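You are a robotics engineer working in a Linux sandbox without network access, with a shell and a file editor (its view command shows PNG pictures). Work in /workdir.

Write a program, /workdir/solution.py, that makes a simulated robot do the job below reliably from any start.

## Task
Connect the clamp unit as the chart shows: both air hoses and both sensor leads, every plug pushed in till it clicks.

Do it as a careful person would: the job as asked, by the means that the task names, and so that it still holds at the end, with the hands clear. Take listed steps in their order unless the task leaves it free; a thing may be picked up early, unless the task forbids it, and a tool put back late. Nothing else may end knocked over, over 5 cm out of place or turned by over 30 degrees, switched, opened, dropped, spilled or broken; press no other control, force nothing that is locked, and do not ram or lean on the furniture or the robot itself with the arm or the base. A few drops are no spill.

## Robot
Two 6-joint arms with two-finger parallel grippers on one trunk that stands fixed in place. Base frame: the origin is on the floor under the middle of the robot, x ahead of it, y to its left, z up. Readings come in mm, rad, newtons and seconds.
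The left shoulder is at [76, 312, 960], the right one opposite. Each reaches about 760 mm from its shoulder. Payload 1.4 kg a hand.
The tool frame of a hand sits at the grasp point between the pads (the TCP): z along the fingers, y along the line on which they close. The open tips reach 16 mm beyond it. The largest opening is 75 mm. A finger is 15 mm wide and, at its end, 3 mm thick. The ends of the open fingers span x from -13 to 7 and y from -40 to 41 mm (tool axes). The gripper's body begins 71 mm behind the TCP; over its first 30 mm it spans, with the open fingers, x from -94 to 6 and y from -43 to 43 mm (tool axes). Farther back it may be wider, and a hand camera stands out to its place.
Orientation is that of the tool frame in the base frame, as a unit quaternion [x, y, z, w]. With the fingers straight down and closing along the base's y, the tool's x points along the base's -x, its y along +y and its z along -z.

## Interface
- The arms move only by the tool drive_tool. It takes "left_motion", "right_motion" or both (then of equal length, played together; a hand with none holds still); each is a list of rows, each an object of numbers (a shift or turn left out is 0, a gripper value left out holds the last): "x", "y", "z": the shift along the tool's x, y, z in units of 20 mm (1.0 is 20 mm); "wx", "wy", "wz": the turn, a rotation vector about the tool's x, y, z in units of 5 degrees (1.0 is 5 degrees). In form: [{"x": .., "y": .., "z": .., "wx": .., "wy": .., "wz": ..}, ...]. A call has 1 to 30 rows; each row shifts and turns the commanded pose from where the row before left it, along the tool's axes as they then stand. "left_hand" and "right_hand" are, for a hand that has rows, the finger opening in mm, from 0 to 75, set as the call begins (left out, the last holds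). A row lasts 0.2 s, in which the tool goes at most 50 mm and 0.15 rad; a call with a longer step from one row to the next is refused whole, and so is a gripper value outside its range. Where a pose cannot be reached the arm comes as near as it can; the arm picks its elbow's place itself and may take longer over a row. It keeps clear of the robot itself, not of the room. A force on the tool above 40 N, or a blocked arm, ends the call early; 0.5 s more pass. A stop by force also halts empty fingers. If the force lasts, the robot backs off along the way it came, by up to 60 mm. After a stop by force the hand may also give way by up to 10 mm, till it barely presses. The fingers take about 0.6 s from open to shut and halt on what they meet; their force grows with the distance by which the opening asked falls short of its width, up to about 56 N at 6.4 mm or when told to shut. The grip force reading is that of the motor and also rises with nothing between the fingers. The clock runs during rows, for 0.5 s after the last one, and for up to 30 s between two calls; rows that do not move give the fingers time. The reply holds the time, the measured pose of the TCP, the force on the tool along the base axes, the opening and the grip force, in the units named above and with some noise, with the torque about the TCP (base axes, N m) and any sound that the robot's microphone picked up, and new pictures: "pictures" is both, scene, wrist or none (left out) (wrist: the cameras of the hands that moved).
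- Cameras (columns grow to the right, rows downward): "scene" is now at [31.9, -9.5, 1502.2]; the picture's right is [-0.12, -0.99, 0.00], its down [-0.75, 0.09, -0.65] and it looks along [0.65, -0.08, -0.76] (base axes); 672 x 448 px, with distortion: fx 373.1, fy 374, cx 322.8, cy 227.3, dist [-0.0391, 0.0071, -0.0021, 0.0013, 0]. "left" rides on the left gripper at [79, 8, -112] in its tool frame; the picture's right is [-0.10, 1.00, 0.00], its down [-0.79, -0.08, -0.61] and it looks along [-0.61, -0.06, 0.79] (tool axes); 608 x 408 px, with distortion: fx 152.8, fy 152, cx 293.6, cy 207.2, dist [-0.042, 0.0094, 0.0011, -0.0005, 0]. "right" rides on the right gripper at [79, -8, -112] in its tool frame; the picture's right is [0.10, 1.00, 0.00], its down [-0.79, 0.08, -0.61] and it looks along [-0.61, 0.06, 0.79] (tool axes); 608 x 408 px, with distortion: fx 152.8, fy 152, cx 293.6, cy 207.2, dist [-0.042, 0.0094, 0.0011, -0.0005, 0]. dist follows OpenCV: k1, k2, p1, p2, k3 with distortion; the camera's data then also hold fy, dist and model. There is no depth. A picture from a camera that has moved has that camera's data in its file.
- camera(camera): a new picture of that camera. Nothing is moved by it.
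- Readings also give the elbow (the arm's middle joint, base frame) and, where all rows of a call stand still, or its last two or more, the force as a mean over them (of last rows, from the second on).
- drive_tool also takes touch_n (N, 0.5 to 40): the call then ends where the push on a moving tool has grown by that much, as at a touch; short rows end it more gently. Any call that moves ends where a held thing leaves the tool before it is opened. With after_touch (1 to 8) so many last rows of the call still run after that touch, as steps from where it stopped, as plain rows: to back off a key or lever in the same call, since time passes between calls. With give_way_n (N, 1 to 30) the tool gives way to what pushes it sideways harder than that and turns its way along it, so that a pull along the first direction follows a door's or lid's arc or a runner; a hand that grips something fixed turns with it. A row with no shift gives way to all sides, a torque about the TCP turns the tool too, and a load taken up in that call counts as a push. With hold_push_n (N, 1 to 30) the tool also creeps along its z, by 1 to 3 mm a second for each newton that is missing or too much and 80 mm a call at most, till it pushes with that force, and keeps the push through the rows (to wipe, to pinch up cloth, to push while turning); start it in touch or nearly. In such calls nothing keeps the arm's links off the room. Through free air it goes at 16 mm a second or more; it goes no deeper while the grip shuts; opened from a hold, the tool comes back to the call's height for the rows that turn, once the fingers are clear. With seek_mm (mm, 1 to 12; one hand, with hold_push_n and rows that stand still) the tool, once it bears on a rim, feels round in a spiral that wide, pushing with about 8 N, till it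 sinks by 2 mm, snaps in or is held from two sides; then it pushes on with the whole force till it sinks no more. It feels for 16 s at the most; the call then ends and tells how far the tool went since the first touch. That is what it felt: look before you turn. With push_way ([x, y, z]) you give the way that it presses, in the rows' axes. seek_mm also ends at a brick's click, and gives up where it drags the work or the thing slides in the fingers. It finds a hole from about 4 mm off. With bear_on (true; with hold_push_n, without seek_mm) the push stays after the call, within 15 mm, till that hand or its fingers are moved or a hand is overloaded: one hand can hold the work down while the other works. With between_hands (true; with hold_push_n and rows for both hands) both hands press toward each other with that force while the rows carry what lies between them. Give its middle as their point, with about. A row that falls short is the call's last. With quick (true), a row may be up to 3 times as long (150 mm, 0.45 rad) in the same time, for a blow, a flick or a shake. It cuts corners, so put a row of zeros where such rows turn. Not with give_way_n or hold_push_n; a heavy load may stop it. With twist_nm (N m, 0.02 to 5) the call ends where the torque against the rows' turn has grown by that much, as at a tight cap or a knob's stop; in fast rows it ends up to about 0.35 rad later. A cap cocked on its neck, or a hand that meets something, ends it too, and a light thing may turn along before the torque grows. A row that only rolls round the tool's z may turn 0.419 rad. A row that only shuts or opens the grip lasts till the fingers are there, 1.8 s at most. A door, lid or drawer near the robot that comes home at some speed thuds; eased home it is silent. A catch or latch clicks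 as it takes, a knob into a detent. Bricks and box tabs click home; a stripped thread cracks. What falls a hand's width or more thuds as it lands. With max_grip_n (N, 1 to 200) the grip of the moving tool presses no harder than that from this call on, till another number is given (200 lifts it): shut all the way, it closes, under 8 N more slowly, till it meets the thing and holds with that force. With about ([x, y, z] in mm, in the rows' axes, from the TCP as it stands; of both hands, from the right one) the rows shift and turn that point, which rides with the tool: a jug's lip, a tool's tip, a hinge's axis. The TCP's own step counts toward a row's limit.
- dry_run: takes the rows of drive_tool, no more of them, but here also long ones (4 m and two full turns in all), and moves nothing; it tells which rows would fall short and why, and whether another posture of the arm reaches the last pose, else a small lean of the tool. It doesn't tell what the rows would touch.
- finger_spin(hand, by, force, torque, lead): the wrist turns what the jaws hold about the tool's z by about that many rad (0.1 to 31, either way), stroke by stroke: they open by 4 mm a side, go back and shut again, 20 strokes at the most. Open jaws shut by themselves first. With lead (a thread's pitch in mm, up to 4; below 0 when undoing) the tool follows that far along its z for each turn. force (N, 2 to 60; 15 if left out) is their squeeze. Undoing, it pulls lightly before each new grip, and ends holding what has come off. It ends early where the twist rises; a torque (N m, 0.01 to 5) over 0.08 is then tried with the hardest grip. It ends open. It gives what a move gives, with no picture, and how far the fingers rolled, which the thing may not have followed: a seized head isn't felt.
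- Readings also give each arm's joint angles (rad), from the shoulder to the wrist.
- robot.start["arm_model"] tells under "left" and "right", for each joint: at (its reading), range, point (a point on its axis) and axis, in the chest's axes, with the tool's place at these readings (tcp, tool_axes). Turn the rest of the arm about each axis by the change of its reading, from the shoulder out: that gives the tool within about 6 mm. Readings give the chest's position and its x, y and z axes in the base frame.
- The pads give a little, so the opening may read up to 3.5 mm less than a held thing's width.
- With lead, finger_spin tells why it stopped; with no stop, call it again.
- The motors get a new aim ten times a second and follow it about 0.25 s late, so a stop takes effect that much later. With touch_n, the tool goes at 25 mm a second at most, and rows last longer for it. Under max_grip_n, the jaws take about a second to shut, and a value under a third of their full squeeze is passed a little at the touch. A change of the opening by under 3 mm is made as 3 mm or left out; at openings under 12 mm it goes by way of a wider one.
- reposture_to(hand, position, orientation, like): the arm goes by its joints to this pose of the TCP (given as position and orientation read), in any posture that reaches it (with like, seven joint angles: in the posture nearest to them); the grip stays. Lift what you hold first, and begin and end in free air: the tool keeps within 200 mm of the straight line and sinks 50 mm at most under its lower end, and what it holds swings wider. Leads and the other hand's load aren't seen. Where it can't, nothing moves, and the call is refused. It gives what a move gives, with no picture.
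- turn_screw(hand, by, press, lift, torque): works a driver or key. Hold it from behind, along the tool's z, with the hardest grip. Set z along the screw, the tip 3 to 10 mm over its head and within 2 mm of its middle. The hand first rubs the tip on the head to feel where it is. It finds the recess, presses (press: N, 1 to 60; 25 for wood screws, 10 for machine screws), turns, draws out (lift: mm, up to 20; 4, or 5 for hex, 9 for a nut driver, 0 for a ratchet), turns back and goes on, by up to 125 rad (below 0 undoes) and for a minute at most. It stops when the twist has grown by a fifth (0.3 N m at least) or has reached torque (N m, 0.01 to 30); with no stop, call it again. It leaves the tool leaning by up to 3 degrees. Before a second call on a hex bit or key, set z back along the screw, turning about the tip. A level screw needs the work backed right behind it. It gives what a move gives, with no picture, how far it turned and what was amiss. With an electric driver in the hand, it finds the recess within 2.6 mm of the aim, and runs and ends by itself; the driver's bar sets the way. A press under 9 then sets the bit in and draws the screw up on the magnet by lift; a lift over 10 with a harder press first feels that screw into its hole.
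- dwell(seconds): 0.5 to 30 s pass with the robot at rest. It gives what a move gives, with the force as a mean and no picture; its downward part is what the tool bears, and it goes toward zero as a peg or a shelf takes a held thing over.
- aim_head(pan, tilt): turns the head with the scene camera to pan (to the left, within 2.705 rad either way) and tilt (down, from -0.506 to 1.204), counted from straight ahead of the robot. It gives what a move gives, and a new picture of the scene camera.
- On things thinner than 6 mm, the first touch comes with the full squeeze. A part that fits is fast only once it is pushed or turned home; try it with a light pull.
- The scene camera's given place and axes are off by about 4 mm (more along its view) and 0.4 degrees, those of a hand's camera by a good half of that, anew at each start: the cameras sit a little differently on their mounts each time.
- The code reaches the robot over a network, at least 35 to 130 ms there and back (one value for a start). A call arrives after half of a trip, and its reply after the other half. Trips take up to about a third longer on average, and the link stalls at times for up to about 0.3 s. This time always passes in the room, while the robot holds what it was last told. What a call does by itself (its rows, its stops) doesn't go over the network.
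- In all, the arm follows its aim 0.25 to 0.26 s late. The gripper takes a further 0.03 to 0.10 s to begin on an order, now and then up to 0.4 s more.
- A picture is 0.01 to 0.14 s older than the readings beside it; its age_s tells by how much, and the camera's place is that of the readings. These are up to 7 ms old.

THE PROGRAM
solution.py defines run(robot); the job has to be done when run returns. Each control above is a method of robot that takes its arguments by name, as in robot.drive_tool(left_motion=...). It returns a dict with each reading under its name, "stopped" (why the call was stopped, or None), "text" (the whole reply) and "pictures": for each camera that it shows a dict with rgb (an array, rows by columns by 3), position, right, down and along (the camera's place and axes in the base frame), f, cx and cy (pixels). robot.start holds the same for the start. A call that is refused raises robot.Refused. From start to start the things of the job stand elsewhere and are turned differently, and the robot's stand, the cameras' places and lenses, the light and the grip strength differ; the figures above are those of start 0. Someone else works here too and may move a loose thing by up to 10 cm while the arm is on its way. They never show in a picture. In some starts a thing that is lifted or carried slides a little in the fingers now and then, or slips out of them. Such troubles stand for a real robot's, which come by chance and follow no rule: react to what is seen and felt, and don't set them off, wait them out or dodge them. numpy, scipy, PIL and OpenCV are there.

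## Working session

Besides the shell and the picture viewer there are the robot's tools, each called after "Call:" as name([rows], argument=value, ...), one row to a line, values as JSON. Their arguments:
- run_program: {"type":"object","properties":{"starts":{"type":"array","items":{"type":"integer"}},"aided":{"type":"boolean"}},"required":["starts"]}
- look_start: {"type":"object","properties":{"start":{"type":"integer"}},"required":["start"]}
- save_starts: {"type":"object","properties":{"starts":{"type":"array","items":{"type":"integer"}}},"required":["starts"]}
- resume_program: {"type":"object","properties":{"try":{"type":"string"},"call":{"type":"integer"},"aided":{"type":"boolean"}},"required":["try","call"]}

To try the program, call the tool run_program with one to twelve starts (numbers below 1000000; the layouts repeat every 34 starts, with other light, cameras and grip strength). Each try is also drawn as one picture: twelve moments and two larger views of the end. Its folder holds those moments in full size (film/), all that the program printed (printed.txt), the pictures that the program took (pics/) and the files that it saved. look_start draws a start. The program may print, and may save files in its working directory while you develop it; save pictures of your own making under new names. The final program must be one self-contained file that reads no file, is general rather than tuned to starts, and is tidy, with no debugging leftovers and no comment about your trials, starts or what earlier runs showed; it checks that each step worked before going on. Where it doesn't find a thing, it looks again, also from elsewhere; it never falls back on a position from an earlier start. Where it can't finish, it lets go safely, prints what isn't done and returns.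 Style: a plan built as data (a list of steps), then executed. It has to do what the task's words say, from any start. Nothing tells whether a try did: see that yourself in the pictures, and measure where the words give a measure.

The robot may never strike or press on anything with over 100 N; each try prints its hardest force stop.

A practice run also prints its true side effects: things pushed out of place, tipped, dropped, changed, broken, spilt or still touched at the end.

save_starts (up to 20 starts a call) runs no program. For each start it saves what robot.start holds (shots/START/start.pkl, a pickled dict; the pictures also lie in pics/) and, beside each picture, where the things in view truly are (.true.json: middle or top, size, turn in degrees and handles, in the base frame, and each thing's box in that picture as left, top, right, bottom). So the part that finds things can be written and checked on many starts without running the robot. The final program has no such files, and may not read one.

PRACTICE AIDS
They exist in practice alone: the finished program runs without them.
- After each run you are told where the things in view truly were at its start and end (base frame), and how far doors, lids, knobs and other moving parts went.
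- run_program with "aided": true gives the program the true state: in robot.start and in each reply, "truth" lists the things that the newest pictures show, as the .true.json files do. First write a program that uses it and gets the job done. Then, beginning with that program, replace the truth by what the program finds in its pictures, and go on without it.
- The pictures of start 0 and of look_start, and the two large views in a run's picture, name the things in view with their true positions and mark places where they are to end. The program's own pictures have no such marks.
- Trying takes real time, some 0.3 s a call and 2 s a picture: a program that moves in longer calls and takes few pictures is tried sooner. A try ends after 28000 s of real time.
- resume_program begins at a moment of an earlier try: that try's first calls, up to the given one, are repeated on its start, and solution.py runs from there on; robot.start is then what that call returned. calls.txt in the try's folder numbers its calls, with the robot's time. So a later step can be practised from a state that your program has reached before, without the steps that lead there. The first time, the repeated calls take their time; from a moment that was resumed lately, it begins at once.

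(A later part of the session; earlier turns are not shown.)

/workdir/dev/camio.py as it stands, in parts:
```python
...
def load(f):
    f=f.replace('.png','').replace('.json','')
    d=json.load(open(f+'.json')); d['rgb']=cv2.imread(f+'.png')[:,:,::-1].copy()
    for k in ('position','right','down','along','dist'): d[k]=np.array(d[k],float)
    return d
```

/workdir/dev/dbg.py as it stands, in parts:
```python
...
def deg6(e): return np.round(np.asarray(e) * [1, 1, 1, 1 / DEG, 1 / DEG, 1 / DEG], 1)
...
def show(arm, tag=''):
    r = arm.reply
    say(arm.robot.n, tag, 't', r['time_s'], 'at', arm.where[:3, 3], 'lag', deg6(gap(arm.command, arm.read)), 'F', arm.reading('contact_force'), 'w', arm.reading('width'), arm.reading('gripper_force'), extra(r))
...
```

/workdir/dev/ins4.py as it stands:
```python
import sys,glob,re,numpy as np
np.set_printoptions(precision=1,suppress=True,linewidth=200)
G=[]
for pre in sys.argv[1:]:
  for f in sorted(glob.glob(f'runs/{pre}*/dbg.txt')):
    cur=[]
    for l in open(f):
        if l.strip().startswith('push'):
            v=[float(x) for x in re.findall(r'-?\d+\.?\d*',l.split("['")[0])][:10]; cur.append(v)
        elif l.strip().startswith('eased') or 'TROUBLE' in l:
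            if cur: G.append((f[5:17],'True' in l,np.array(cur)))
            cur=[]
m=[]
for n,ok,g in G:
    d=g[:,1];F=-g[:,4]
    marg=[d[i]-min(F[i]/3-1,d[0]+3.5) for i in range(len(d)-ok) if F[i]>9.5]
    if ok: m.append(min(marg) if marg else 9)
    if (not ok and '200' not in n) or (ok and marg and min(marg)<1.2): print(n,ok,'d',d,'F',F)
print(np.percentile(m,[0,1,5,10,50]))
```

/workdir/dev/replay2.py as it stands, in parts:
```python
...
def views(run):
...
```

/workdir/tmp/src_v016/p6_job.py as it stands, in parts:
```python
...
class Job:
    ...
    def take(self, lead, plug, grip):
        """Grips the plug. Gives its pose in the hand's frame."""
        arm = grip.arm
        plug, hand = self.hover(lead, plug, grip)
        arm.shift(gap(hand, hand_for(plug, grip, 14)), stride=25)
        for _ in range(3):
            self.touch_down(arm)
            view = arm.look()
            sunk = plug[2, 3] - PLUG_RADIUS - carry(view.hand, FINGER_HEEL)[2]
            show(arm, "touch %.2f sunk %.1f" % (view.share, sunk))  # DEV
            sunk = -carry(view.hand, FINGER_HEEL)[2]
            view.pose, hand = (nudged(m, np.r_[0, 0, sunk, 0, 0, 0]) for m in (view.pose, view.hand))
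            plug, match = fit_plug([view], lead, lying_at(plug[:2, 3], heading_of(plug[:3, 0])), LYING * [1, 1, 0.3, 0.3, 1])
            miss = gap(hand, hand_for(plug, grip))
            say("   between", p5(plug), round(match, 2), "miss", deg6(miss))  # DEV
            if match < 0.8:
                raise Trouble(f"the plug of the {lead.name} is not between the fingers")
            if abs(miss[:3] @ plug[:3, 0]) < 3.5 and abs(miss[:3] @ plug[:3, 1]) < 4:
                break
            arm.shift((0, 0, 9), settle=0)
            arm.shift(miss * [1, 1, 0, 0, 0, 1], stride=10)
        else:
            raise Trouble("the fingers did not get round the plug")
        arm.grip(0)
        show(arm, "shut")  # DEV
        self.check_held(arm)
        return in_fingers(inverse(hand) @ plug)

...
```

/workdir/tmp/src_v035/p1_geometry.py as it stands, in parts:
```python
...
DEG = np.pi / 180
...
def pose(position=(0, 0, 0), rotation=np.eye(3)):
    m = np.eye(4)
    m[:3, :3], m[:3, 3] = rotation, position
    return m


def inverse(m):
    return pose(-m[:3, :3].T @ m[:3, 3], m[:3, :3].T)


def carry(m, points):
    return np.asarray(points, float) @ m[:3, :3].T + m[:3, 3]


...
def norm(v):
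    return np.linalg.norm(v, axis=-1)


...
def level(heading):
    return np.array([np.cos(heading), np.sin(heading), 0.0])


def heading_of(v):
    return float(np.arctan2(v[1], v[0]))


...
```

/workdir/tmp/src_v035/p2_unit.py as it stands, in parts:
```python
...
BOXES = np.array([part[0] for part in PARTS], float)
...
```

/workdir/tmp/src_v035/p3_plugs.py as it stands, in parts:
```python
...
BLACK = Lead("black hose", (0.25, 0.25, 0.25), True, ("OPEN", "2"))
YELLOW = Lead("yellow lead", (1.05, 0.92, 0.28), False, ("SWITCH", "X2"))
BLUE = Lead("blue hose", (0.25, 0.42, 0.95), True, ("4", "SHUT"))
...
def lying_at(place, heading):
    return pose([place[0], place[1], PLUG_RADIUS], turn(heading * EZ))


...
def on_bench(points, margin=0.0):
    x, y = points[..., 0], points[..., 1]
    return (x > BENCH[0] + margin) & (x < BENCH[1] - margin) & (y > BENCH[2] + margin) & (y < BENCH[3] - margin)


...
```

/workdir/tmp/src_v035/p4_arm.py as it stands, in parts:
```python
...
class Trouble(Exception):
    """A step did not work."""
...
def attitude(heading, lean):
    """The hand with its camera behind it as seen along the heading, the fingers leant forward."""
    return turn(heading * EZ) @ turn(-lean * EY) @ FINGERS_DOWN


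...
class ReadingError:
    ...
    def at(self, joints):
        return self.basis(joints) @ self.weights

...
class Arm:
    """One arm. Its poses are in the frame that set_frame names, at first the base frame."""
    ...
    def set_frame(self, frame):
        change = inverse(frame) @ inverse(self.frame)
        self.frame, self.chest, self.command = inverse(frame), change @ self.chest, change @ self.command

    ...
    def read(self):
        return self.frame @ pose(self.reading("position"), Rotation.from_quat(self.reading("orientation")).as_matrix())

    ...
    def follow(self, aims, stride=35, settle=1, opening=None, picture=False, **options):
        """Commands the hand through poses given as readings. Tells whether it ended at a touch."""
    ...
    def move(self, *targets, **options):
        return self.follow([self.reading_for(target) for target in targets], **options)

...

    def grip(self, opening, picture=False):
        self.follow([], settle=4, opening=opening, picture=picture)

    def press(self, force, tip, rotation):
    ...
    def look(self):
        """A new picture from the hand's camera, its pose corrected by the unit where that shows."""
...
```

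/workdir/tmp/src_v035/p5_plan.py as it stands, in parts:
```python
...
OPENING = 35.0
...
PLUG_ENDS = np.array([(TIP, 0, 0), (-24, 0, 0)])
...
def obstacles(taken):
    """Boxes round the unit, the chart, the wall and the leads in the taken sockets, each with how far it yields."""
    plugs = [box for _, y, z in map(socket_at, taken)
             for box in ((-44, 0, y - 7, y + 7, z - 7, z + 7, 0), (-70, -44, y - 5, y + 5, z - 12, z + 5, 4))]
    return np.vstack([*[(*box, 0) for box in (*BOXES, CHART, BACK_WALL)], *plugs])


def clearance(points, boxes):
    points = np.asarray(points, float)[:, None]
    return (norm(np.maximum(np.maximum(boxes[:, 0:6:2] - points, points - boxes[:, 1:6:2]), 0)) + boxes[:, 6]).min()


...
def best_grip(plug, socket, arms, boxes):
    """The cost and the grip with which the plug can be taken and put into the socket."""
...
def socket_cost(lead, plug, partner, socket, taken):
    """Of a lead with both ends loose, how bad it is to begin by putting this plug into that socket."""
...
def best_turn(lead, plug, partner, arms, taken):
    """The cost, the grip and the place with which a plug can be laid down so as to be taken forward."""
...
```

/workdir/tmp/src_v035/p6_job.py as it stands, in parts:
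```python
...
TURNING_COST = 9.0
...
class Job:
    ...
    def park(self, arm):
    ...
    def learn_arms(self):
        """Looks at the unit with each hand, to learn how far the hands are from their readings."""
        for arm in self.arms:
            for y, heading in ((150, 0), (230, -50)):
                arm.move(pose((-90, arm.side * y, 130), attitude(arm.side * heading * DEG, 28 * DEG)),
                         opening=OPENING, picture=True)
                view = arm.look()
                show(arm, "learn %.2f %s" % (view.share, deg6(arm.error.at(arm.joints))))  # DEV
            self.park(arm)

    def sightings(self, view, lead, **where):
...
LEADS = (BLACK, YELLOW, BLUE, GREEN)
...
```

View /workdir/runs/035_start242/film.png

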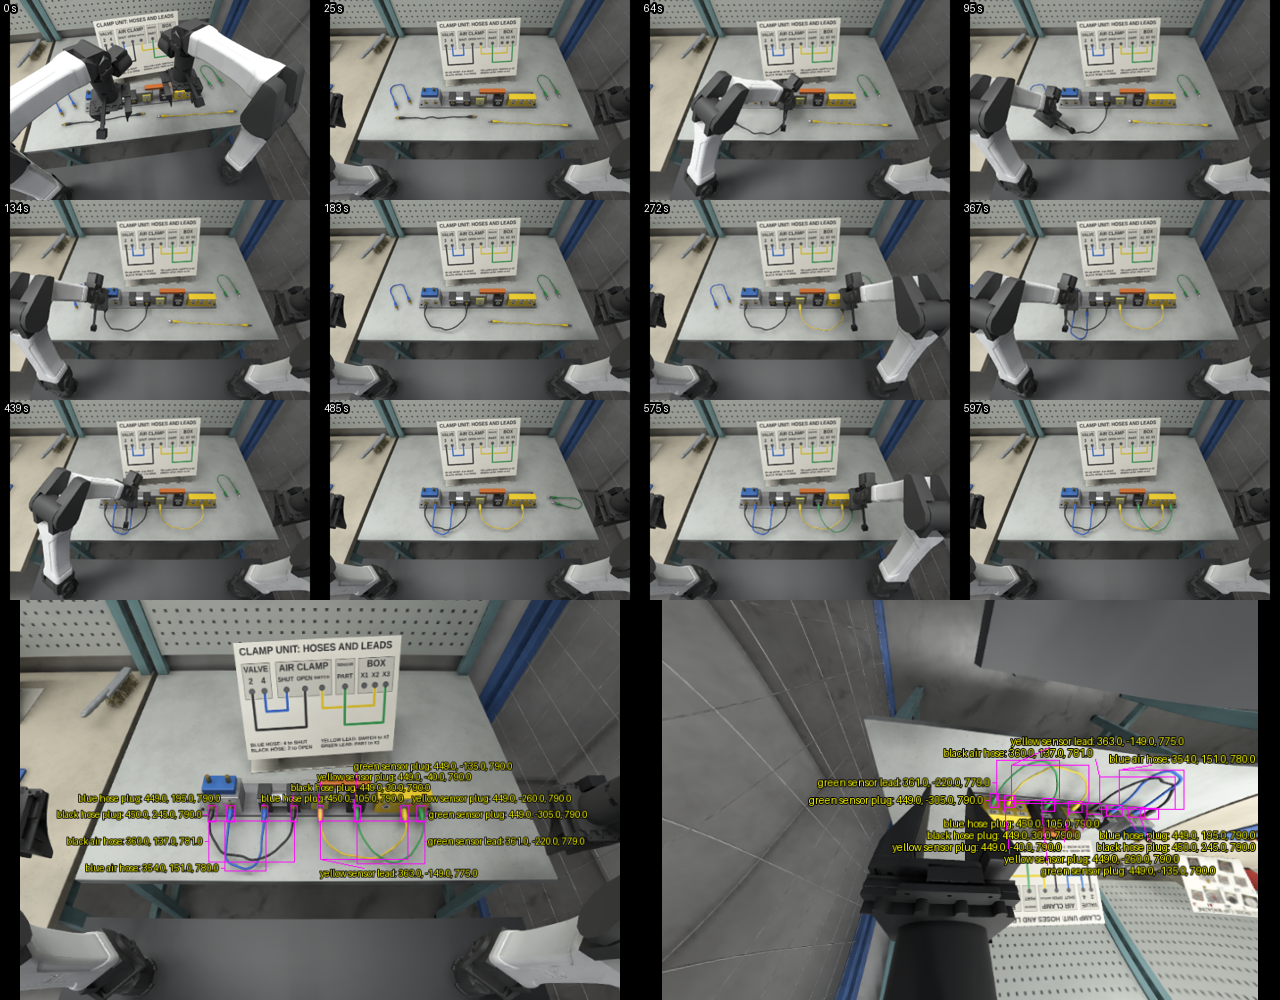

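```bash
cd /workdir && cat build.sh src/p1_geometry.py src/p2_unit.py; python3 dev/ins3.py 035; python3 dev/ins4.py 035; grep -c TROUBLE runs/035*/dbg.txt
```

```text
#!/bin/bash
cd /workdir; cat "$@" > solution.py; python3 -c "import ast;ast.parse(open('solution.py').read())"
"""Connects the clamp unit: two air hoses and two sensor leads, each plug pushed in till it clicks.

Lengths are in mm and angles in rad. Poses are 4 x 4 matrices.
"""
import re
from collections import namedtuple

import cv2
import numpy as np
from scipy.ndimage import map_coordinates
from scipy.spatial.transform import Rotation

BENCH_Z = 740.0
DEG = np.pi / 180
EX, EY, EZ = np.eye(3)


# ---------------------------------------------------------------- geometry

def turn(vector):
    return Rotation.from_rotvec(vector).as_matrix()


def turn_vector(rotation):
    return Rotation.from_matrix(rotation).as_rotvec()


def pose(position=(0, 0, 0), rotation=np.eye(3)):
    m = np.eye(4)
    m[:3, :3], m[:3, 3] = rotation, position
    return m


def inverse(m):
    return pose(-m[:3, :3].T @ m[:3, 3], m[:3, :3].T)


def carry(m, points):
    return np.asarray(points, float) @ m[:3, :3].T + m[:3, 3]


def nudged(m, step):
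    """The pose shifted by step[:3] and turned about its own origin by step[3:], in outer axes."""
    return pose(m[:3, 3] + step[:3], turn(step[3:]) @ m[:3, :3])


def gap(start, end):
    """The step that nudges start into end."""
    return np.r_[end[:3, 3] - start[:3, 3], turn_vector(end[:3, :3] @ start[:3, :3].T)]


def norm(v):
    return np.linalg.norm(v, axis=-1)


def unit_vector(v):
    return v / np.maximum(norm(v), 1e-9)[..., None]


def wrap(angle):
    return (angle + np.pi) % (2 * np.pi) - np.pi


def level(heading):
    return np.array([np.cos(heading), np.sin(heading), 0.0])


def heading_of(v):
    return float(np.arctan2(v[1], v[0]))


class View:
    """A picture with its lens and the camera's pose, which a fit may later correct."""

    def __init__(self, picture):
        self.rgb = cv2.GaussianBlur(picture["rgb"].astype(np.float32), (0, 0), 0.6)
        self.size = np.array(self.rgb.shape[1::-1])
        self.focal = np.array([picture["f"], picture.get("fy", picture["f"])])
        self.centre = np.array([picture["cx"], picture["cy"]])
        self.dist = np.asarray(picture.get("dist", np.zeros(5)), float)
        u, _, v = np.linalg.svd(np.array([picture["right"], picture["down"], picture["along"]]).T)
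        self.given = pose(picture["position"], u @ v)
        self.pose = self.given
        self.hidden = np.zeros(self.rgb.shape[:2], np.uint8)
        self.stained = {}

    def distort(self, xy):
        k1, k2, p1, p2, k3 = self.dist
        x, y = xy[..., 0], xy[..., 1]
        r = np.minimum(x * x + y * y, 7)
        g = 1 + r * (k1 + r * (k2 + r * k3))
        return np.stack([x * g + 2 * p1 * x * y + p2 * (r + 2 * x * x),
                         y * g + p1 * (r + 2 * y * y) + 2 * p2 * x * y], -1)

    def project(self, points, camera=None):
        camera = self.pose if camera is None else camera
        local = (points - camera[:3, 3]) @ camera[:3, :3]
        xy = np.clip(local[..., :2] / np.maximum(local[..., 2:], 1.0), -8, 8)
        return self.distort(xy) * self.focal + self.centre

    def rays(self, pixels, camera=None):
        camera = self.pose if camera is None else camera
        target = (pixels - self.centre) / self.focal
        xy = target.copy()
        for _ in range(8):
            xy += target - self.distort(xy)
        return np.concatenate([xy, np.ones_like(xy[..., :1])], -1) @ camera[:3, :3].T

    def colours(self, pixels, image=None):
        image = self.rgb if image is None else image
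        at = [pixels[..., 1], pixels[..., 0]]
        return np.stack([map_coordinates(image[..., c], at, order=1, mode="nearest")
                         for c in range(image.shape[2])], -1)

    def stains(self, lead, distance):
        if lead not in self.stained:
            self.stained[lead] = stains(self, lead, distance)
        return self.stained[lead]

    def shows(self, pixels):
        inside = ((pixels > 2) & (pixels < self.size - 3)).all(-1)
        at = np.clip(np.rint(pixels), 0, self.size - 1).astype(int)
        return inside & (self.hidden[at[..., 1], at[..., 0]] == 0)

    def hide(self, points, camera, margin=2):
        """Marks the outline of a convex body as hidden."""
        mask = np.zeros_like(self.hidden)
        cv2.fillConvexPoly(mask, cv2.convexHull(np.rint(self.project(points, camera)).astype(np.int32)), 1)
        self.hidden |= cv2.dilate(mask, np.ones((2 * margin + 1,) * 2, np.uint8))


# ---------------------------------------------------------------- the clamp unit
# Its frame: x into the sockets from the plate's front edge, y to the left from the plate's
# middle, z up from the bench. Colours are in per cent of the bench's colour.

LABEL = (68, 66, 60)
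PARTS = [  # x, y and z ranges; the colour of the front; the colour of the top
    ((0, 105, -324.7, 324.7, 0, 11), (46, 45, 47), (56, 55, 56)),
    ((6.6, 71.4, 200.5, 299.4, 12.5, 86), (80, 79, 78), (72, 72, 76)),
    ((17.3, 62, 209.3, 291.2, 85.5, 105.5), (22, 33, 53), (46, 71, 113)),
    ((6.5, 53, 118, 151.8, 11.8, 83.4), (20, 19, 19), (48, 48, 49)),
    ((6.5, 53, 42.8, 76.7, 11.8, 83.4), (20, 19, 19), (48, 48, 49)),
    ((15.4, 56, -42.5, 39.5, 12.5, 98.8), (36, 36, 34), (79, 77, 78)),
    ((6.1, 14.7, -31.5, 11.5, 30.2, 83.6), (62, 61, 32), (95, 93, 50)),
    ((6.5, 53, -131.2, -84.1, 11.8, 91.6), (17, 16, 16), (26, 25, 25)),
    ((22.8, 46.4, -133.3, -6.4, 105.1, 120.8), (56, 29, 14), (123, 72, 45)),
    ((6.1, 41.6, -300.4, -159.6, 11, 82.7), (63, 54, 18), (138, 117, 30)),
    ((6, 6.5, 117.6, 152.3, 64.8, 80.7), LABEL, LABEL),
    ((6, 6.5, 42.4, 77.4, 64.8, 80.7), LABEL, LABEL),
    ((5.6, 6.1, -29.5, 9.4, 65.2, 80.2), LABEL, LABEL),
    ((6, 6.5, -122.8, -87.4, 64.8, 81.2), LABEL, LABEL),
    ((5.6, 6.1, -202.3, -167.7, 64.7, 82.6), LABEL, LABEL),
    ((5.6, 6.1, -247.3, -212.7, 64.7, 82.6), LABEL, LABEL),
    ((5.6, 6.1, -292.3, -257.7, 64.7, 82.6), LABEL, LABEL),
]
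AIR_PORT = (3.95, (24, 24, 24), (66, 53, 30))  # the hole's radius and colour, the ring's colour
SENSOR_PORT = (5.05, (24, 24, 24), (75, 75, 73))
SOCKETS = {
    "2": ((1.5, 275, 49.7), AIR_PORT),
    "4": ((1.5, 225, 49.7), AIR_PORT),
    "SHUT": ((1.5, 135, 49.7), AIR_PORT),
    "OPEN": ((1.5, 60, 49.7), AIR_PORT),
    "SWITCH": ((1.5, -10, 49.7), SENSOR_PORT),
    "PART": ((1.5, -105, 49.7), SENSOR_PORT),
    "X1": ((1.5, -185, 49.7), SENSOR_PORT),
    "X2": ((1.5, -230, 49.7), SENSOR_PORT),
    "X3": ((1.5, -275, 49.7), SENSOR_PORT),
}
BOXES = np.array([part[0] for part in PARTS], float)
FACE_COLOURS = np.array([[front, np.multiply(front, 0.85), top] for _, front, top in PARTS]
                        + [[(95, 95, 95)] * 3]) / 100


def box_edges():
    """Points along the edges of the unit's parts, with the edges' directions."""
    points, tangents = [], []
    for box in BOXES.reshape(-1, 3, 2):
        for axis in range(3):
            length = box[axis, 1] - box[axis, 0]
            if length < 8:
                continue
            count = max(1, int((length - 6) / (6 if length < 200 else 10)))
            a, b = [k for k in range(3) if k != axis]
            for i in range(1 if box[0, 1] - box[0, 0] < 1 else 2):
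                for j in range(2):
                    p = np.zeros((count, 3))
                    p[:, axis] = box[axis, 0] + 3 + (np.arange(count) + 0.5) / count * (length - 6)
                    p[:, a], p[:, b] = box[a, i], box[b, j]
                    points.append(p)
                    tangents.append(np.tile(np.eye(3)[axis], (count, 1)))
    return np.vstack(points), np.vstack(tangents)


def hole_edges():
    """Points round the sockets' holes, their tangents, and the colours within and without."""
    angles = np.arange(12) * np.pi / 6
    outward = np.c_[0 * angles, np.cos(angles), np.sin(angles)]
    points = np.vstack([centre + port[0] * outward for centre, port in SOCKETS.values()])
    colours = np.repeat([port[1:] for _, port in SOCKETS.values()], len(angles), axis=0) / 100
    return points, np.tile(np.cross(EX, outward), (len(SOCKETS), 1)), colours


BOX_EDGES, HOLE_EDGES = box_edges(), hole_edges()


def cast(origin, rays):
    """For each ray: the part that it meets (-1 for none), the face's axis and the ray's multiple."""
    rays = np.where(np.abs(rays) < 1e-9, 1e-9, rays)[:, None]
    low, high = (BOXES[:, 0::2] - origin) / rays, (BOXES[:, 1::2] - origin) / rays
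    entries = np.minimum(low, high)
    near = entries.max(2)
    near = np.where((near < np.maximum(low, high).min(2)) & (near > 0), near, np.inf)
    part, row = near.argmin(1), np.arange(len(rays))
    return np.where(np.isfinite(near[row, part]), part, -1), entries[row, part].argmax(1), near[row, part]


def in_sight(origin, points):
    return cast(origin, points - origin)[2] > 1 - 1.5 / norm(points - origin)


def unit_edges(view, camera):
    """The edges that the camera should see: points, normals in the picture, colours on both sides."""
    points = np.vstack([BOX_EDGES[0], HOLE_EDGES[0]])
    tangents = np.vstack([BOX_EDGES[1], HOLE_EDGES[1]])
    pixels = view.project(points, camera)
    along = view.project(points + tangents, camera) - pixels
    normals = unit_vector(along)[:, ::-1] * [1, -1]
    sides = []
    for side in (-1.5, 1.5):
        part, axis, _ = cast(camera[:3, 3], view.rays(pixels + side * normals, camera))
        sides.append(FACE_COLOURS[part, axis])
    sides = np.stack(sides, 1)
    holes = np.arange(len(points)) >= len(BOX_EDGES[0])
    sides[holes] = HOLE_EDGES[2]
    keep = (view.shows(pixels) & in_sight(camera[:3, 3], points) & (norm(along) > 0.12)
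            & ((points - camera[:3, 3]) @ camera[:3, 2] > 40) & (norm(sides[:, 1] - sides[:, 0]) > 0.25))
    return points[keep], normals[keep], sides[keep], holes[keep]


def edge_scores(view, pixels, normals, sides, reach):
    """How much each place along each normal looks like the edge that is expected there."""
    offsets = np.arange(-reach - 1.5, reach + 1.75, 0.5)
    line = pixels[:, None] + offsets[:, None] * normals[:, None]
    beside = (normals[:, ::-1] * [0.7, -0.7])[:, None]
    seen = (view.colours(line + beside) + view.colours(line - beside)) / 2
    step = sides[:, 1] - sides[:, 0]
    contrast = norm(step)[:, None]
    tone = np.einsum("nsc,nc->ns", seen, step) / contrast ** 2
    slope = tone[:, 5:-1] - tone[:, 1:-5]
    misfit = (norm(seen[:, :-6] - sides[:, :1]) + norm(seen[:, 6:] - sides[:, 1:])) / (contrast + 0.3)
    score = np.clip(slope, 0, 0.7) / 0.7 * np.exp(-0.5 * (misfit / 0.8) ** 2)
    return offsets[3:-3], score * view.shows(line[:, 3:-3]), slope


def edge_peaks(offsets, score, slope):
    """The best edge along each normal, to a fraction of a pixel, and its score."""
    middle = slope[:, 1:-1]
    peaks = (middle >= slope[:, :-2]) & (middle >= slope[:, 2:])
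    ranked = peaks * score[:, 1:-1] * np.exp(-0.5 * (offsets[1:-1] / offsets[-1]) ** 2)
    row, best = np.arange(len(score)), ranked.argmax(1) + 1
    a, b, c = slope[row, best - 1], slope[row, best], slope[row, best + 1]
    shift = np.clip(0.5 * (a - c) / np.minimum(a - 2 * b + c, -1e-6), -0.5, 0.5)
    return offsets[best] + 0.5 * shift, score[row, best] * peaks[row, best - 1]


def balance(view, camera):
    """Scales the picture's colours so that the bench in front of the unit is white 1."""
    grid = np.stack(np.meshgrid(np.arange(-130, -20, 10), np.arange(-400, 401, 15), 0), -1).reshape(-1, 3)
    pixels = view.project(grid, camera)
    seen = view.shows(pixels) & ((grid - camera[:3, 3]) @ camera[:3, 2] > 40)
    colours = view.colours(pixels[seen]) if seen.sum() > 20 else view.rgb[:len(view.rgb) // 3].reshape(-1, 3)
    light = colours.sum(1)
    view.rgb /= np.median(colours[light >= np.percentile(light, 35)], 0)


def best_shift(view, camera, reach):
    """The camera turned so that the unit's edges, shifted as a whole, fall on those in the picture."""
    points, normals, sides, _ = unit_edges(view, camera)
    if len(points) < 30:
        return camera
    pixels = view.project(points, camera)
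    offsets, score, _ = edge_scores(view, pixels, normals, sides, 1.5 * reach)
    score = cv2.dilate(score.astype(np.float32), np.ones((1, 5), np.uint8))
    arms = points - camera[:3, 3]
    rates = np.stack([((view.project(points - np.cross(axis, arms) * 0.01, camera) - pixels) * normals).sum(1) * 100
                      for axis in camera[:3, :3].T], 1)
    across = np.arange(-reach, reach + 0.1, 1.5) / view.focal[0]
    turns = np.stack(np.meshgrid(across, across, across[::2]), -1).reshape(-1, 3)
    index = np.clip(np.rint((turns @ rates.T - offsets[0]) * 2).astype(int), 0, len(offsets) - 1)
    total = score[np.arange(len(points)), index].sum(1)
    return nudged(camera, np.r_[0, 0, 0, camera[:3, :3] @ turns[total.argmax()]])


def fit_camera(view, guess, doubt, reach):
    """Finds the camera's pose in the unit's frame from the unit's edges.

    doubt is the covariance of the guess. Gives the pose, its covariance and the share of the
    expected edges that were found.
    """
    camera = best_shift(view, guess, reach) if reach > 4 else guess
    prior = np.linalg.inv(doubt)
    probes = np.diag([0.1, 0.1, 0.1, 0.001, 0.001, 0.001])
    for span, slack in ((5, 2.0), (4, 1.2), (3, 0.8), (2.5, 0.5), (2.5, 0.4)):
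        points, normals, sides, holes = unit_edges(view, camera)
        if len(points) < 30:
            return guess, doubt, 0.0
        pixels = view.project(points, camera)
        found, score = edge_peaks(*edge_scores(view, pixels, normals, sides, span))
        rates = np.stack([((view.project(points, nudged(camera, p)) - pixels) * normals).sum(1) / p.sum()
                          for p in probes], 1)
        step = np.zeros(6)
        for _ in range(6):
            miss = found - rates @ step
            weight = (score > 0.15) * score * (1 + 2 * holes) / (1 + (miss / slack) ** 2) ** 2
            information = rates.T @ (rates * weight[:, None]) + prior
            step = np.linalg.solve(information, rates.T @ (weight * found) + prior @ gap(camera, guess))
        camera = nudged(camera, step)
    return camera, np.linalg.inv(information), float(np.mean((score > 0.15) & (np.abs(miss) < 0.8)))


def spread(mm, degrees):
    return np.diag([mm ** 2] * 3 + [(degrees * DEG) ** 2] * 3)


def rough_unit(view):
    """The unit's pose in the base frame from the colours of its parts in a head picture."""
    rgb = view.rgb / np.median(view.rgb.reshape(-1, 3), 0)
    tint = rgb / (rgb.sum(2, keepdims=True) + 0.15)
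    tint -= tint.mean(2, keepdims=True)
    points, tints = [], []
    for (x0, x1, y0, y1, _, z1), _, top in PARTS:
        if np.ptp(top) > 60:
            grid = np.stack(np.meshgrid(np.linspace(x0 + 5, x1 - 5, 3), np.linspace(y0 + 5, y1 - 5, 7), z1), -1)
            points.append(grid.reshape(-1, 3))
            tints += [unit_vector(np.subtract(top, np.mean(top)))] * len(points[-1])
    points = np.vstack(points)
    places = np.stack(np.meshgrid(np.arange(300, 760, 8), np.arange(-320, 320, 8), BENCH_Z), -1).reshape(-1, 3)
    best = (-1.0, None)
    for yaw in np.arange(-30, 30.1, 2) * DEG:
        pixels = view.project(places[:, None] + points @ turn(yaw * EZ).T)
        at = np.clip(np.rint(pixels), 0, view.size - 1).astype(int)
        match = np.einsum("pnc,nc->pn", tint[at[..., 1], at[..., 0]], tints).clip(-0.15, 0.15).mean(1)
        if match.max() > best[0]:
            best = (match.max(), pose(places[match.argmax()], turn(yaw * EZ)))
    return best[1]


def find_unit(view):
    """The unit's pose in the base frame, or None. The view's pose goes into the unit's frame."""
    unit = rough_unit(view)
    camera = inverse(unit) @ view.given
    balance(view, camera)
    camera, _, share = fit_camera(view, camera, spread(30, 2), 6)
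    if share < 0.4:
        return None
    centre = view.given @ inverse(camera)
    yaw = heading_of(centre[:3, 0])
    eye = view.given[:3, 3]
    place = eye + (centre[:3, 3] - eye) * (BENCH_Z - eye[2]) / (centre[2, 3] - eye[2])
    unit = pose(place, turn(yaw * EZ))
    view.pose = fit_camera(view, inverse(unit) @ view.given, spread(5, 0.5), 3)[0]
    return unit
035 98 96
8 96 Fx [3.8 4.5 6.3 7.6 8.3] Fz [-6.  -4.3 -2.6 -0.7  1.5] pitch [-0.1  0.1  0.4  0.6  0.9]
10 96 Fx [ 5.5  7.1  8.5 10.4 12. ] Fz [-6.8 -5.1 -3.3 -1.2  2.5] pitch [0.2 0.3 0.6 0.9 1.1]
12 96 Fx [ 7.2  8.8 12.  13.4 14.8] Fz [-5.  -2.8 -0.1  1.9  3.2] pitch [-0.1  0.2  0.5  0.8  1. ]
15 96 Fx [10.8 12.7 14.1 15.5 16.2] Fz [-1.9  1.4  2.8  4.2  7.2] pitch [-0.2 -0.1  0.2  0.5  0.7]
18 88 Fx [13.1 15.1 16.6 18.2 19. ] Fz [2.2 2.9 4.5 5.9 7.8] pitch [-0.3 -0.2  0.   0.2  0.4]
21 36 Fx [15.6 16.6 18.3 20.4 21. ] Fz [ 4.3  4.9  6.5  8.3 10.2] pitch [-0.4 -0.2  0.   0.1  0.3]
23 3 Fx [19.6 19.6 19.9 23.3 24.1] Fz [5.6 5.7 6.2 8.5 9.1] pitch [0. 0. 0. 0. 0.]
click 96 Fx [11.5 14.6 17.9 21.3 23.5] Fz [-2.5  0.7  3.9  6.3  8.4] depth [10.7 12.7 14.4 16.  17. ]
before 96 Fx [11.1 14.3 16.8 19.4 24.1] Fz [-1.9  3.   5.   7.2 10.2] depth [ 6.2  8.4 10.  11.5 12.7]
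035_start242 False d [0.5 1.2 1.6 1. ] F [ 5.7  5.2  9.6 15. ]
035_start246 False d [0.1 0.5 0.6] F [ 6.2  5.1 12.3]
[1.7 2.6 3.  3.4 5. ]
runs/035_start240/dbg.txt:0
runs/035_start241/dbg.txt:0
runs/035_start242/dbg.txt:0
runs/035_start243/dbg.txt:0
runs/035_start245/dbg.txt:0
runs/035_start246/dbg.txt:0
runs/035_start247/dbg.txt:0
runs/035_start248/dbg.txt:0
runs/035_start250/dbg.txt:0
runs/035_start251/dbg.txt:0
runs/035_start253/dbg.txt:0
runs/035_start255/dbg.txt:0
```

```bash
cd /workdir && cat dev/t_plans.py; grep -h '^seat' runs/0{29,30,35}*/dbg.txt | sort -k3 -n | awk '{print $2,$3}' | head -8; grep -n 'DEV' src/*.py | grep -v 'say(\|show(' 
```

```text
import pickle,sys,glob,re; sys.path.insert(0,'dev')
exec(open('solution.py').read())
L=pickle.load(open('tmp/layouts2.pk','rb'))
runs=sorted(glob.glob('runs/02[015]_*'))[int(sys.argv[1])::2]
for run in runs:
    st=int(run.split('start')[1])%34
    txt=open(run+'/dbg.txt').read()
    m=re.search(r'unit \[(.*?)\] (\S+)',txt); U=pose(np.array(m[1].split(),float),turn(float(m[2])*DEG*EZ))
    class R: start=pickle.load(open(f'shots/{st}/start.pkl','rb'))
    arms=[Arm(R,n) for n in ('left','right')]
    for a in arms: a.set_frame(U)
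    taken=[]; s=''
    for m in re.finditer(r'^plan (\w+) \w+ (\w+) (\w+) F \[(.*?)\] (\S+) (\S+)',txt,re.M):
        if m[2]=='None': continue
        if m[2] in taken: continue
        v=np.array(m[4].split(),float); p=lying_at(v[:2],v[4]*DEG)
        c,g=best_grip(p,m[2],arms,obstacles(taken)); taken.append(m[2])
        if g is None or c>2.5 or abs(g.lean/DEG-float(m[5]))>1 or abs(g.skew/DEG-float(m[6]))>1:
            s+=' | %s %s was %.0f/%.0f now %s'%(m[2],v[[0,1,4]].round().astype(int).tolist(),float(m[5]),float(m[6]),'NONE' if g is None else '%.0f/%.0f c%.1f'%(g.lean/DEG,g.skew/DEG,c))
    print(run[5:],s,flush=True)
OPEN 0.54
OPEN 0.55
OPEN 0.62
OPEN 0.63
OPEN 0.65
OPEN 0.66
OPEN 0.66
2 0.68
src/p4_arm.py:286:        view.share = share  # DEV
src/p6_job.py:121:        say_truth(self, lead)  # DEV
src/p6_job.py:188:        arm.grip(0, picture=True)  # DEV
src/p6_job.py:226:            say_truth(self, lead); say_truth(self, other)  # DEV
src/p6_job.py:255:            say_held(self, view, held)  # DEV
src/p6_job.py:350:        grip = arguments[1]  # DEV
src/p6_job.py:395:    robot = Spy(robot)  # DEV
src/p6_job.py:399:        dump_log()  # DEV
```

```bash
cd /workdir && grep -h ' learn ' runs/0{29,30,35}*/dbg.txt | awk '{print $3}' | sort -n | head -5; python3 - <<'EOF'
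def sub(f,a,b):
    s=open(f).read(); assert s.count(a)==1,(f,a,s.count(a)); open(f,'w').write(s.replace(a,b))
sub('src/p4_arm.py','''    def grip(self, opening, picture=False):
        self.follow([], settle=4, opening=opening, picture=picture)
''','''    def grip(self, opening):
        self.follow([], settle=4, opening=opening)
''')
sub('src/p6_job.py','        arm.grip(0, picture=True)  # DEV\n','        arm.grip(0)\n')
sub('src/p6_job.py','''            for y, heading in ((150, 0), (230, -50)):
                arm.move(pose((-90, arm.side * y, 130), attitude(arm.side * heading * DEG, 28 * DEG)),
                         opening=OPENING, picture=True)
                view = arm.look()
                show(arm, "learn %.2f %s" % (view.share, deg6(arm.error.at(arm.joints))))  # DEV
            self.park(arm)
''','''            views = []
            for y, heading in ((150, 0), (230, -50)):
                arm.move(pose((-90, arm.side * y, 130), attitude(arm.side * heading * DEG, 28 * DEG)),
                         opening=OPENING, picture=True)
                views.append(arm.look())
                show(arm, "learn %.2f %s" % (views[-1].share, deg6(arm.error.at(arm.joints))))  # DEV
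            self.park(arm)
            if not any(view.anchored for view in views):
                raise Trouble(f"the {arm.name} hand's camera does not make out the unit")
''')
EOF
cat > final.sh <<'EOF'
#!/bin/bash
cd /workdir; cat src/p[1-6]*.py | grep -v '# DEV$' > "${1:-solution.py}"
python3 -c "import ast,sys;ast.parse(open('${1:-solution.py}').read())"
EOF
chmod +x final.sh; ./final.sh tmp/final.py; wc -l tmp/final.py; awk 'length>120{print FILENAME": "FNR": "length}' tmp/final.py; python3 -m pyflakes tmp/final.py 2>&1 | head; python3 - <<'EOF'
import ast,re,collections
s=open('/workdir/tmp/final.py').read(); t=ast.parse(s)
c=collections.Counter(re.findall(r'[A-Za-z_]\w*',s))
names=set()
for n in ast.walk(t):
    if isinstance(n,(ast.FunctionDef,ast.ClassDef)): names.add(n.name)
    if isinstance(n,ast.Name) and isinstance(n.ctx,ast.Store): names.add(n.id)
    if isinstance(n,ast.Attribute) and isinstance(n.ctx,ast.Store): names.add(n.attr)
print('once',[n for n in names if c[n]==1])
for f in ast.walk(t):
    if isinstance(f,ast.FunctionDef):
        st={n.id for n in ast.walk(f) if isinstance(n,ast.Name) and isinstance(n.ctx,ast.Store)}|{a.arg for a in f.args.args}
        ld={n.id for n in ast.walk(f) if isinstance(n,ast.Name) and isinstance(n.ctx,ast.Load)}
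        u=st-ld-{'_','self'}
        if u: print(f.name,u)
import builtins
allst={n.id for n in ast.walk(t) if isinstance(n,ast.Name) and isinstance(n.ctx,ast.Store)}|{a.arg for f in ast.walk(t) if isinstance(f,(ast.FunctionDef,ast.Lambda)) for a in f.args.args+[x for x in (f.args.vararg,f.args.kwarg) if x]}|names
print('undefined',{n.id for n in ast.walk(t) if isinstance(n,ast.Name)}-allst-set(dir(builtins)))
EOF
```

```text
0.63
0.67
0.69
0.70
0.71
1502 tmp/final.py
tmp/final.py: 589: 124
tmp/final.py: 633: 125
tmp/final.py: 994: 122
tmp/final.py: 1021: 122
tmp/final.py: 1112: 123
tmp/final.py: 1216: 121
tmp/final.py: 1338: 127
python3.13: No module named pyflakes
once ['run']
undefined {'re', 'trouble', 'refusal', 'map_coordinates', 'Rotation', 'cv2', 'namedtuple', 'np'}
```

```bash
cd /workdir && python3 - <<'EOF'
import pickle,numpy as np
np.set_printoptions(precision=0,suppress=True,linewidth=220)
L=pickle.load(open('tmp/layouts2.pk','rb'))
print(type(L),len(L))
k=list(L)[0] if isinstance(L,dict) else 0
print(L[k])
EOF
```

```text
<class 'dict'> 34
(array([[  1.,  -0.,   0., 515.],
       [  0.,   1.,   0.,  23.],
       [  0.,   0.,   1., 740.],
       [  0.,   0.,   0.,   1.]]), array([[  -0.,   -1.,    1., -482.],
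       [  -1.,    0.,   -0.,  -30.],
       [   0.,   -1.,   -1.,  766.],
       [   0.,    0.,    0.,    1.]]), [{'name': 'blue air hose', 'centre': [661.0, 522.0, 744.0], 'corners': [[618.0, 455.0, 747.0], [711.0, 509.0, 743.0], [687.0, 570.0, 743.0], [582.0, 523.0, 747.0]], 'top_z': 747.0, 'box': [68, 238, 109, 279]}, {'name': 'blue hose plug', 'centre': [559.0, 510.0, 747.0], 'size': [15.0, 15.0, 57.0], 'yaw': -62.0, 'tilt': 90, 'foot_top_z': [737.0, 757.0], 'box': [74, 278, 84, 298]}, {'name': 'blue hose plug', 'centre': [594.0, 443.0, 747.0], 'size': [15.0, 15.0, 57.0], 'yaw': -62.0, 'tilt': 90, 'foot_top_z': [737.0, 757.0], 'box': [106, 264, 116, 282]}, {'name': 'black air hose', 'centre': [417.0, 140.0, 744.0], 'corners': [[382.0, -19.0, 747.0], [451.0, 299.0, 747.0], [451.0, 299.0, 747.0], [382.0, -19.0, 747.0]], 'top_z': 747.0, 'box': [162, 319, 306, 335]}, {'name': 'black hose plug', 'centre': [457.0, 325.0, 747.0], 'size': [15.0, 15.0, 57.0], 'yaw': -12.0, 'tilt': 90, 'foot_top_z': [737.0, 757.0], 'box': [137, 315, 163, 323]}, {'name': 'black hose plug', 'centre': [376.0, -45.0, 747.0], 'size': [15.0, 15.0, 57.0], 'yaw': -12.0, 'tilt': 90, 'foot_top_z': [737.0, 757.0], 'box': [306, 330, 332, 339]}, {'name': 'yellow sensor lead', 'centre': [405.0, -240.0, 744.0], 'corners': [[390.0, -402.0, 747.0], [419.0, -78.0, 747.0], [419.0, -78.0, 747.0], [390.0, -402.0, 747.0]], 'top_z': 747.0, 'box': [347, 309, 474, 317]}, {'name': 'yellow sensor plug', 'centre': [421.0, -51.0, 747.0], 'size': [15.0, 15.0, 57.0], 'yaw': -5.0, 'tilt': 90, 'foot_top_z': [737.0, 757.0], 'box': [306, 312, 331, 319]}, {'name': 'yellow sensor plug', 'centre': [388.0, -429.0, 747.0], 'size': [15.0, 15.0, 57.0], 'yaw': -5.0, 'tilt': 90, 'foot_top_z': [737.0, 757.0], 'box': [473, 306, 498, 313]},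 {'name': 'green sensor lead', 'centre': [590.0, -352.0, 744.0], 'corners': [[550.0, -420.0, 747.0], [644.0, -345.0, 742.0], [622.0, -310.0, 742.0], [510.0, -356.0, 747.0]], 'top_z': 747.0, 'box': [406, 236, 437, 269]}, {'name': 'green sensor plug', 'centre': [487.0, -370.0, 747.0], 'size': [15.0, 15.0, 57.0], 'yaw': -58.0, 'tilt': 90, 'foot_top_z': [737.0, 757.0], 'box': [436, 268, 457, 285]}, {'name': 'green sensor plug', 'centre': [528.0, -434.0, 747.0], 'size': [15.0, 15.0, 57.0], 'yaw': -58.0, 'tilt': 90, 'foot_top_z': [737.0, 757.0], 'box': [458, 257, 476, 269]}])
```

```bash
cd /workdir && cat > dev/t_synth.py <<'EOF'
import pickle,sys,time
exec(open('tmp/final.py').read())
np.set_printoptions(precision=0,suppress=True,linewidth=220)
L=pickle.load(open('tmp/layouts2.pk','rb'))
rows={}
for st,(U,_,T) in L.items():
    for lead in LEADS:
        c=lead.name.split()[0]
        P=[t for t in T if c in t['name'] and 'plug' in t['name']]
        if len(P)<2: continue
        a,b=[carry(inverse(U),p['centre'])[:2] for p in P]
        if a[1]<b[1]: a,b=b,a
        rows.setdefault(c,[]).append([*(a+b)/2,heading_of(a-b)/DEG-90,norm(a-b),st])
if sys.argv[1]=='r':
    for c,r in rows.items():
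        r=np.array(r); print(c,len(r),r.min(0),r.max(0))
    print(sorted({(round(U[0,3]/50)*50,round((U[1,3]-20)/50)*50+20) for U,_,_ in L.values()}))
    for c in ('blue','green'):
        r=np.array(rows[c]); print(r[np.argsort(r[:,0])][:,[0,1,2,4]].T)
    sys.exit()
EOF
python3 dev/t_synth.py r
```

```text
Traceback (most recent call last):
  File "/workdir/dev/t_synth.py", line 11, in <module>
    a,b=[carry(inverse(U),p['centre'])[:2] for p in P]
               ~~~~~~~^^^
  File "<string>", line 35, in inverse
TypeError: 'NoneType' object is not subscriptable
```

```bash
cd /workdir && python3 - <<'EOF'
s=open('dev/t_synth.py').read()
s=s.replace("rows={}\n","L={k:v for k,v in L.items() if v[0] is not None}\nprint(len(L))\nrows={}\n")
open('dev/t_synth.py','w').write(s)
EOF
python3 dev/t_synth.py r; python3 - <<'EOF'
import pickle
L=pickle.load(open('/workdir/tmp/layouts2.pk','rb')); print([k for k,v in L.items() if v[0] is None])
EOF
```

```text
32
black 32 [-163.  100.  -13.  378.    0.] [-15. 301.  23. 380.  33.]
yellow 32 [-147. -295.  -11.  378.    0.] [ -52. -138.   25.  380.   33.]
blue 32 [-119.  358.  -36.   74.    0.] [ 85. 454.  39. 218.  33.]
green 32 [-123. -458.  -37.   75.    0.] [ 174. -368.   35.   77.   33.]
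[(450, -130), (450, -80), (450, -30), (450, 20), (450, 70), (500, -130), (500, -80), (500, -30), (500, 20), (500, 70)]
[[-119. -112.  -66.  -66.  -58.  -46.  -27.  -22.  -20.  -18.  -17.  -16.   -5.   -3.   -0.    7.   10.   14.   15.   17.   22.   26.   27.   44.   47.   60.   61.   64.   71.   78.   83.   85.]
 [ 400.  377.  358.  430.  385.  426.  431.  395.  414.  406.  389.  439.  444.  410.  407.  432.  452.  450.  444.  433.  442.  417.  450.  398.  423.  454.  436.  453.  401.  435.  451.  413.]
 [   7.   39.    5.   24.   17.    3.    3.  -24.   -0.   -3.    2.   -8.  -20.    9.  -21.    4.  -36.  -34.   34.  -35.   13.   30.    3.  -27.    3.  -23.  -10.   27.    2.   12.   -9.   13.]
 [  32.   20.   31.    9.   26.    2.   23.   16.   27.   17.   29.   21.    3.    7.   18.    8.   13.   15.    5.   14.    6.    4.    1.   28.   11.   33.   25.    0.   12.   24.   30.   10.]]
[[-123.  -72.  -29.  -28.  -22.  -16.  -10.   -9.   -7.    1.   14.   16.   25.   26.   27.   27.   35.   38.   67.   71.   73.   82.   87.   90.  101.  102.  105.  105.  120.  129.  157.  174.]
 [-368. -409. -401. -419. -386. -386. -419. -425. -448. -437. -423. -399. -458. -427. -410. -407. -433. -413. -413. -419. -439. -420. -445. -457. -436. -423. -436. -435. -405. -401. -430. -419.]
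 [   1.  -23.   33.    3.   21.  -11.   -4.   32.   -6.   -6.  -37.  -17.   18.   -9.   11.   11.    3.   16.    5.   21.  -12.    4.   12.  -16.   29.   28.   18.   35.   11.   27.    7.  -13.]
 [  30.   16.   27.   10.   14.   21.   25.    0.   23.    3.    7.   24.    8.   13.    6.   17.   18.   15.    5.   28.   33.   26.    4.   31.   29.   32.   11.   12.    1.    9.    2.   20.]]
[19, 22]
```

```bash
cd /workdir && cat >> dev/t_synth.py <<'EOF'
rng=np.random.default_rng(int(sys.argv[1])); t0=time.time()
class R: start=pickle.load(open('shots/3/start.pkl','rb'))
arms=[Arm(R,n) for n in ('left','right')]
n=0;bad=0
while time.time()-t0<float(sys.argv[2]):
    U=L[list(L)[rng.integers(len(L))]][0]
    for a in arms: a.set_frame(U)
    taken=[]
    for lead in LEADS:
        if lead in (BLACK,YELLOW):
            c=np.array([rng.uniform(-150,-45),rng.uniform(95,305)*(1 if lead is BLACK else -1)]); h=rng.uniform(-14,14)*DEG
            plugs=[lying_at(c+s*185*level(h+np.pi/2)[:2],h+s*np.pi/2) for s in (1,-1)]
        else:
            c=np.array([rng.uniform(-125,95 if lead is BLUE else 180),rng.uniform(365,462)*(1 if lead is BLUE else -1)]); h=rng.uniform(-40,40)*DEG
            plugs=[lying_at(c+s*38*level(h+np.pi/2)[:2],h+np.pi) for s in (1,-1)]
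        ok=all(on_bench(carry(p,PLUG_ENDS),5).all() and clearance(carry(p,np.vstack([PLUG_ENDS,[(-60,0,0),(-110,0,0),(-160,0,0)]])),np.array([(*b,0) for b in BOXES]))>12 for p in plugs)
        if ok:
            boxes=obstacles(taken); opts=[]
            for p,q in zip(plugs,plugs[::-1]):
                for s in lead.sockets: opts.append(best_grip(p,s,arms,boxes)[0]+socket_cost(lead,p,q,s,taken))
            if min(opts)>TURNING_COST:
                opts+=[TURNING_COST+best_turn(lead,p,q,arms,taken)[0] for p,q in zip(plugs,plugs[::-1])]
            n+=1
            if min(opts)>(8 if lead in (BLACK,YELLOW) else 21):
                bad+=min(opts)==np.inf
                print(lead.name,'unit',U[:2,3],'at',c,round(h/DEG),np.array(opts),flush=True)
        taken+=list(lead.sockets)
print(n,bad)
EOF
export OMP_NUM_THREADS=1 OPENBLAS_NUM_THREADS=1; (python3 dev/t_synth.py 1 500 > tmp/s1.txt &); python3 dev/t_synth.py 2 500 > tmp/s2.txt; sleep 15; cat tmp/s1.txt tmp/s2.txt | sort | cut -c1-150 | head -70
```

```text
191 0
198 0
32
32
black hose unit [ 507. -129.] at [-49. 143.] 5 [34.  9. 10. 40.  9. 19.]
black hose unit [463. -74.] at [-49. 150.] 6 [32.  8. 12. 42.]
green lead unit [515.  23.] at [ 172. -382.] 9 [inf inf inf inf inf 25.]
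yellow lead unit [ 507. -129.] at [ -92. -104.] -6 [15. 45. 30. 17. 16.  9.]
yellow lead unit [458.  19.] at [ -56. -296.] -9 [11. 41. 30. 17. 22.  9.]
yellow lead unit [459.  19.] at [ -68. -106.] 1 [inf inf 30. 17. 16.  9.]
yellow lead unit [461. -82.] at [ -60. -113.] -7 [inf inf 30. 17. inf  9.]
yellow lead unit [463. -74.] at [ -45. -195.] -6 [13. 43. 30. 17. 24.  9.]
yellow lead unit [465.  20.] at [ -82. -100.] -12 [inf inf 33. 20. 19.  9.]
yellow lead unit [466.  20.] at [ -97. -103.] -11 [inf inf 33. 20. 19.  9.]
yellow lead unit [466. -47.] at [ -51. -104.] 6 [inf inf 39. 26. 15. 20.]
yellow lead unit [468.  73.] at [ -50. -276.] -7 [15. 45. 30. 17. 26.  9.]
yellow lead unit [469. -22.] at [ -77. -113.] -1 [15. 45. 30. 17. 18.  9.]
yellow lead unit [506. -31.] at [ -58. -118.] 4 [inf inf 33. 20. 21. 12.]
yellow lead unit [512. -76.] at [ -68. -122.] 9 [ 9. 39. 35. 22.]
yellow lead unit [516.  74.] at [ -76. -104.] 4 [10. 40. 32. 17. 13.  9.]
```

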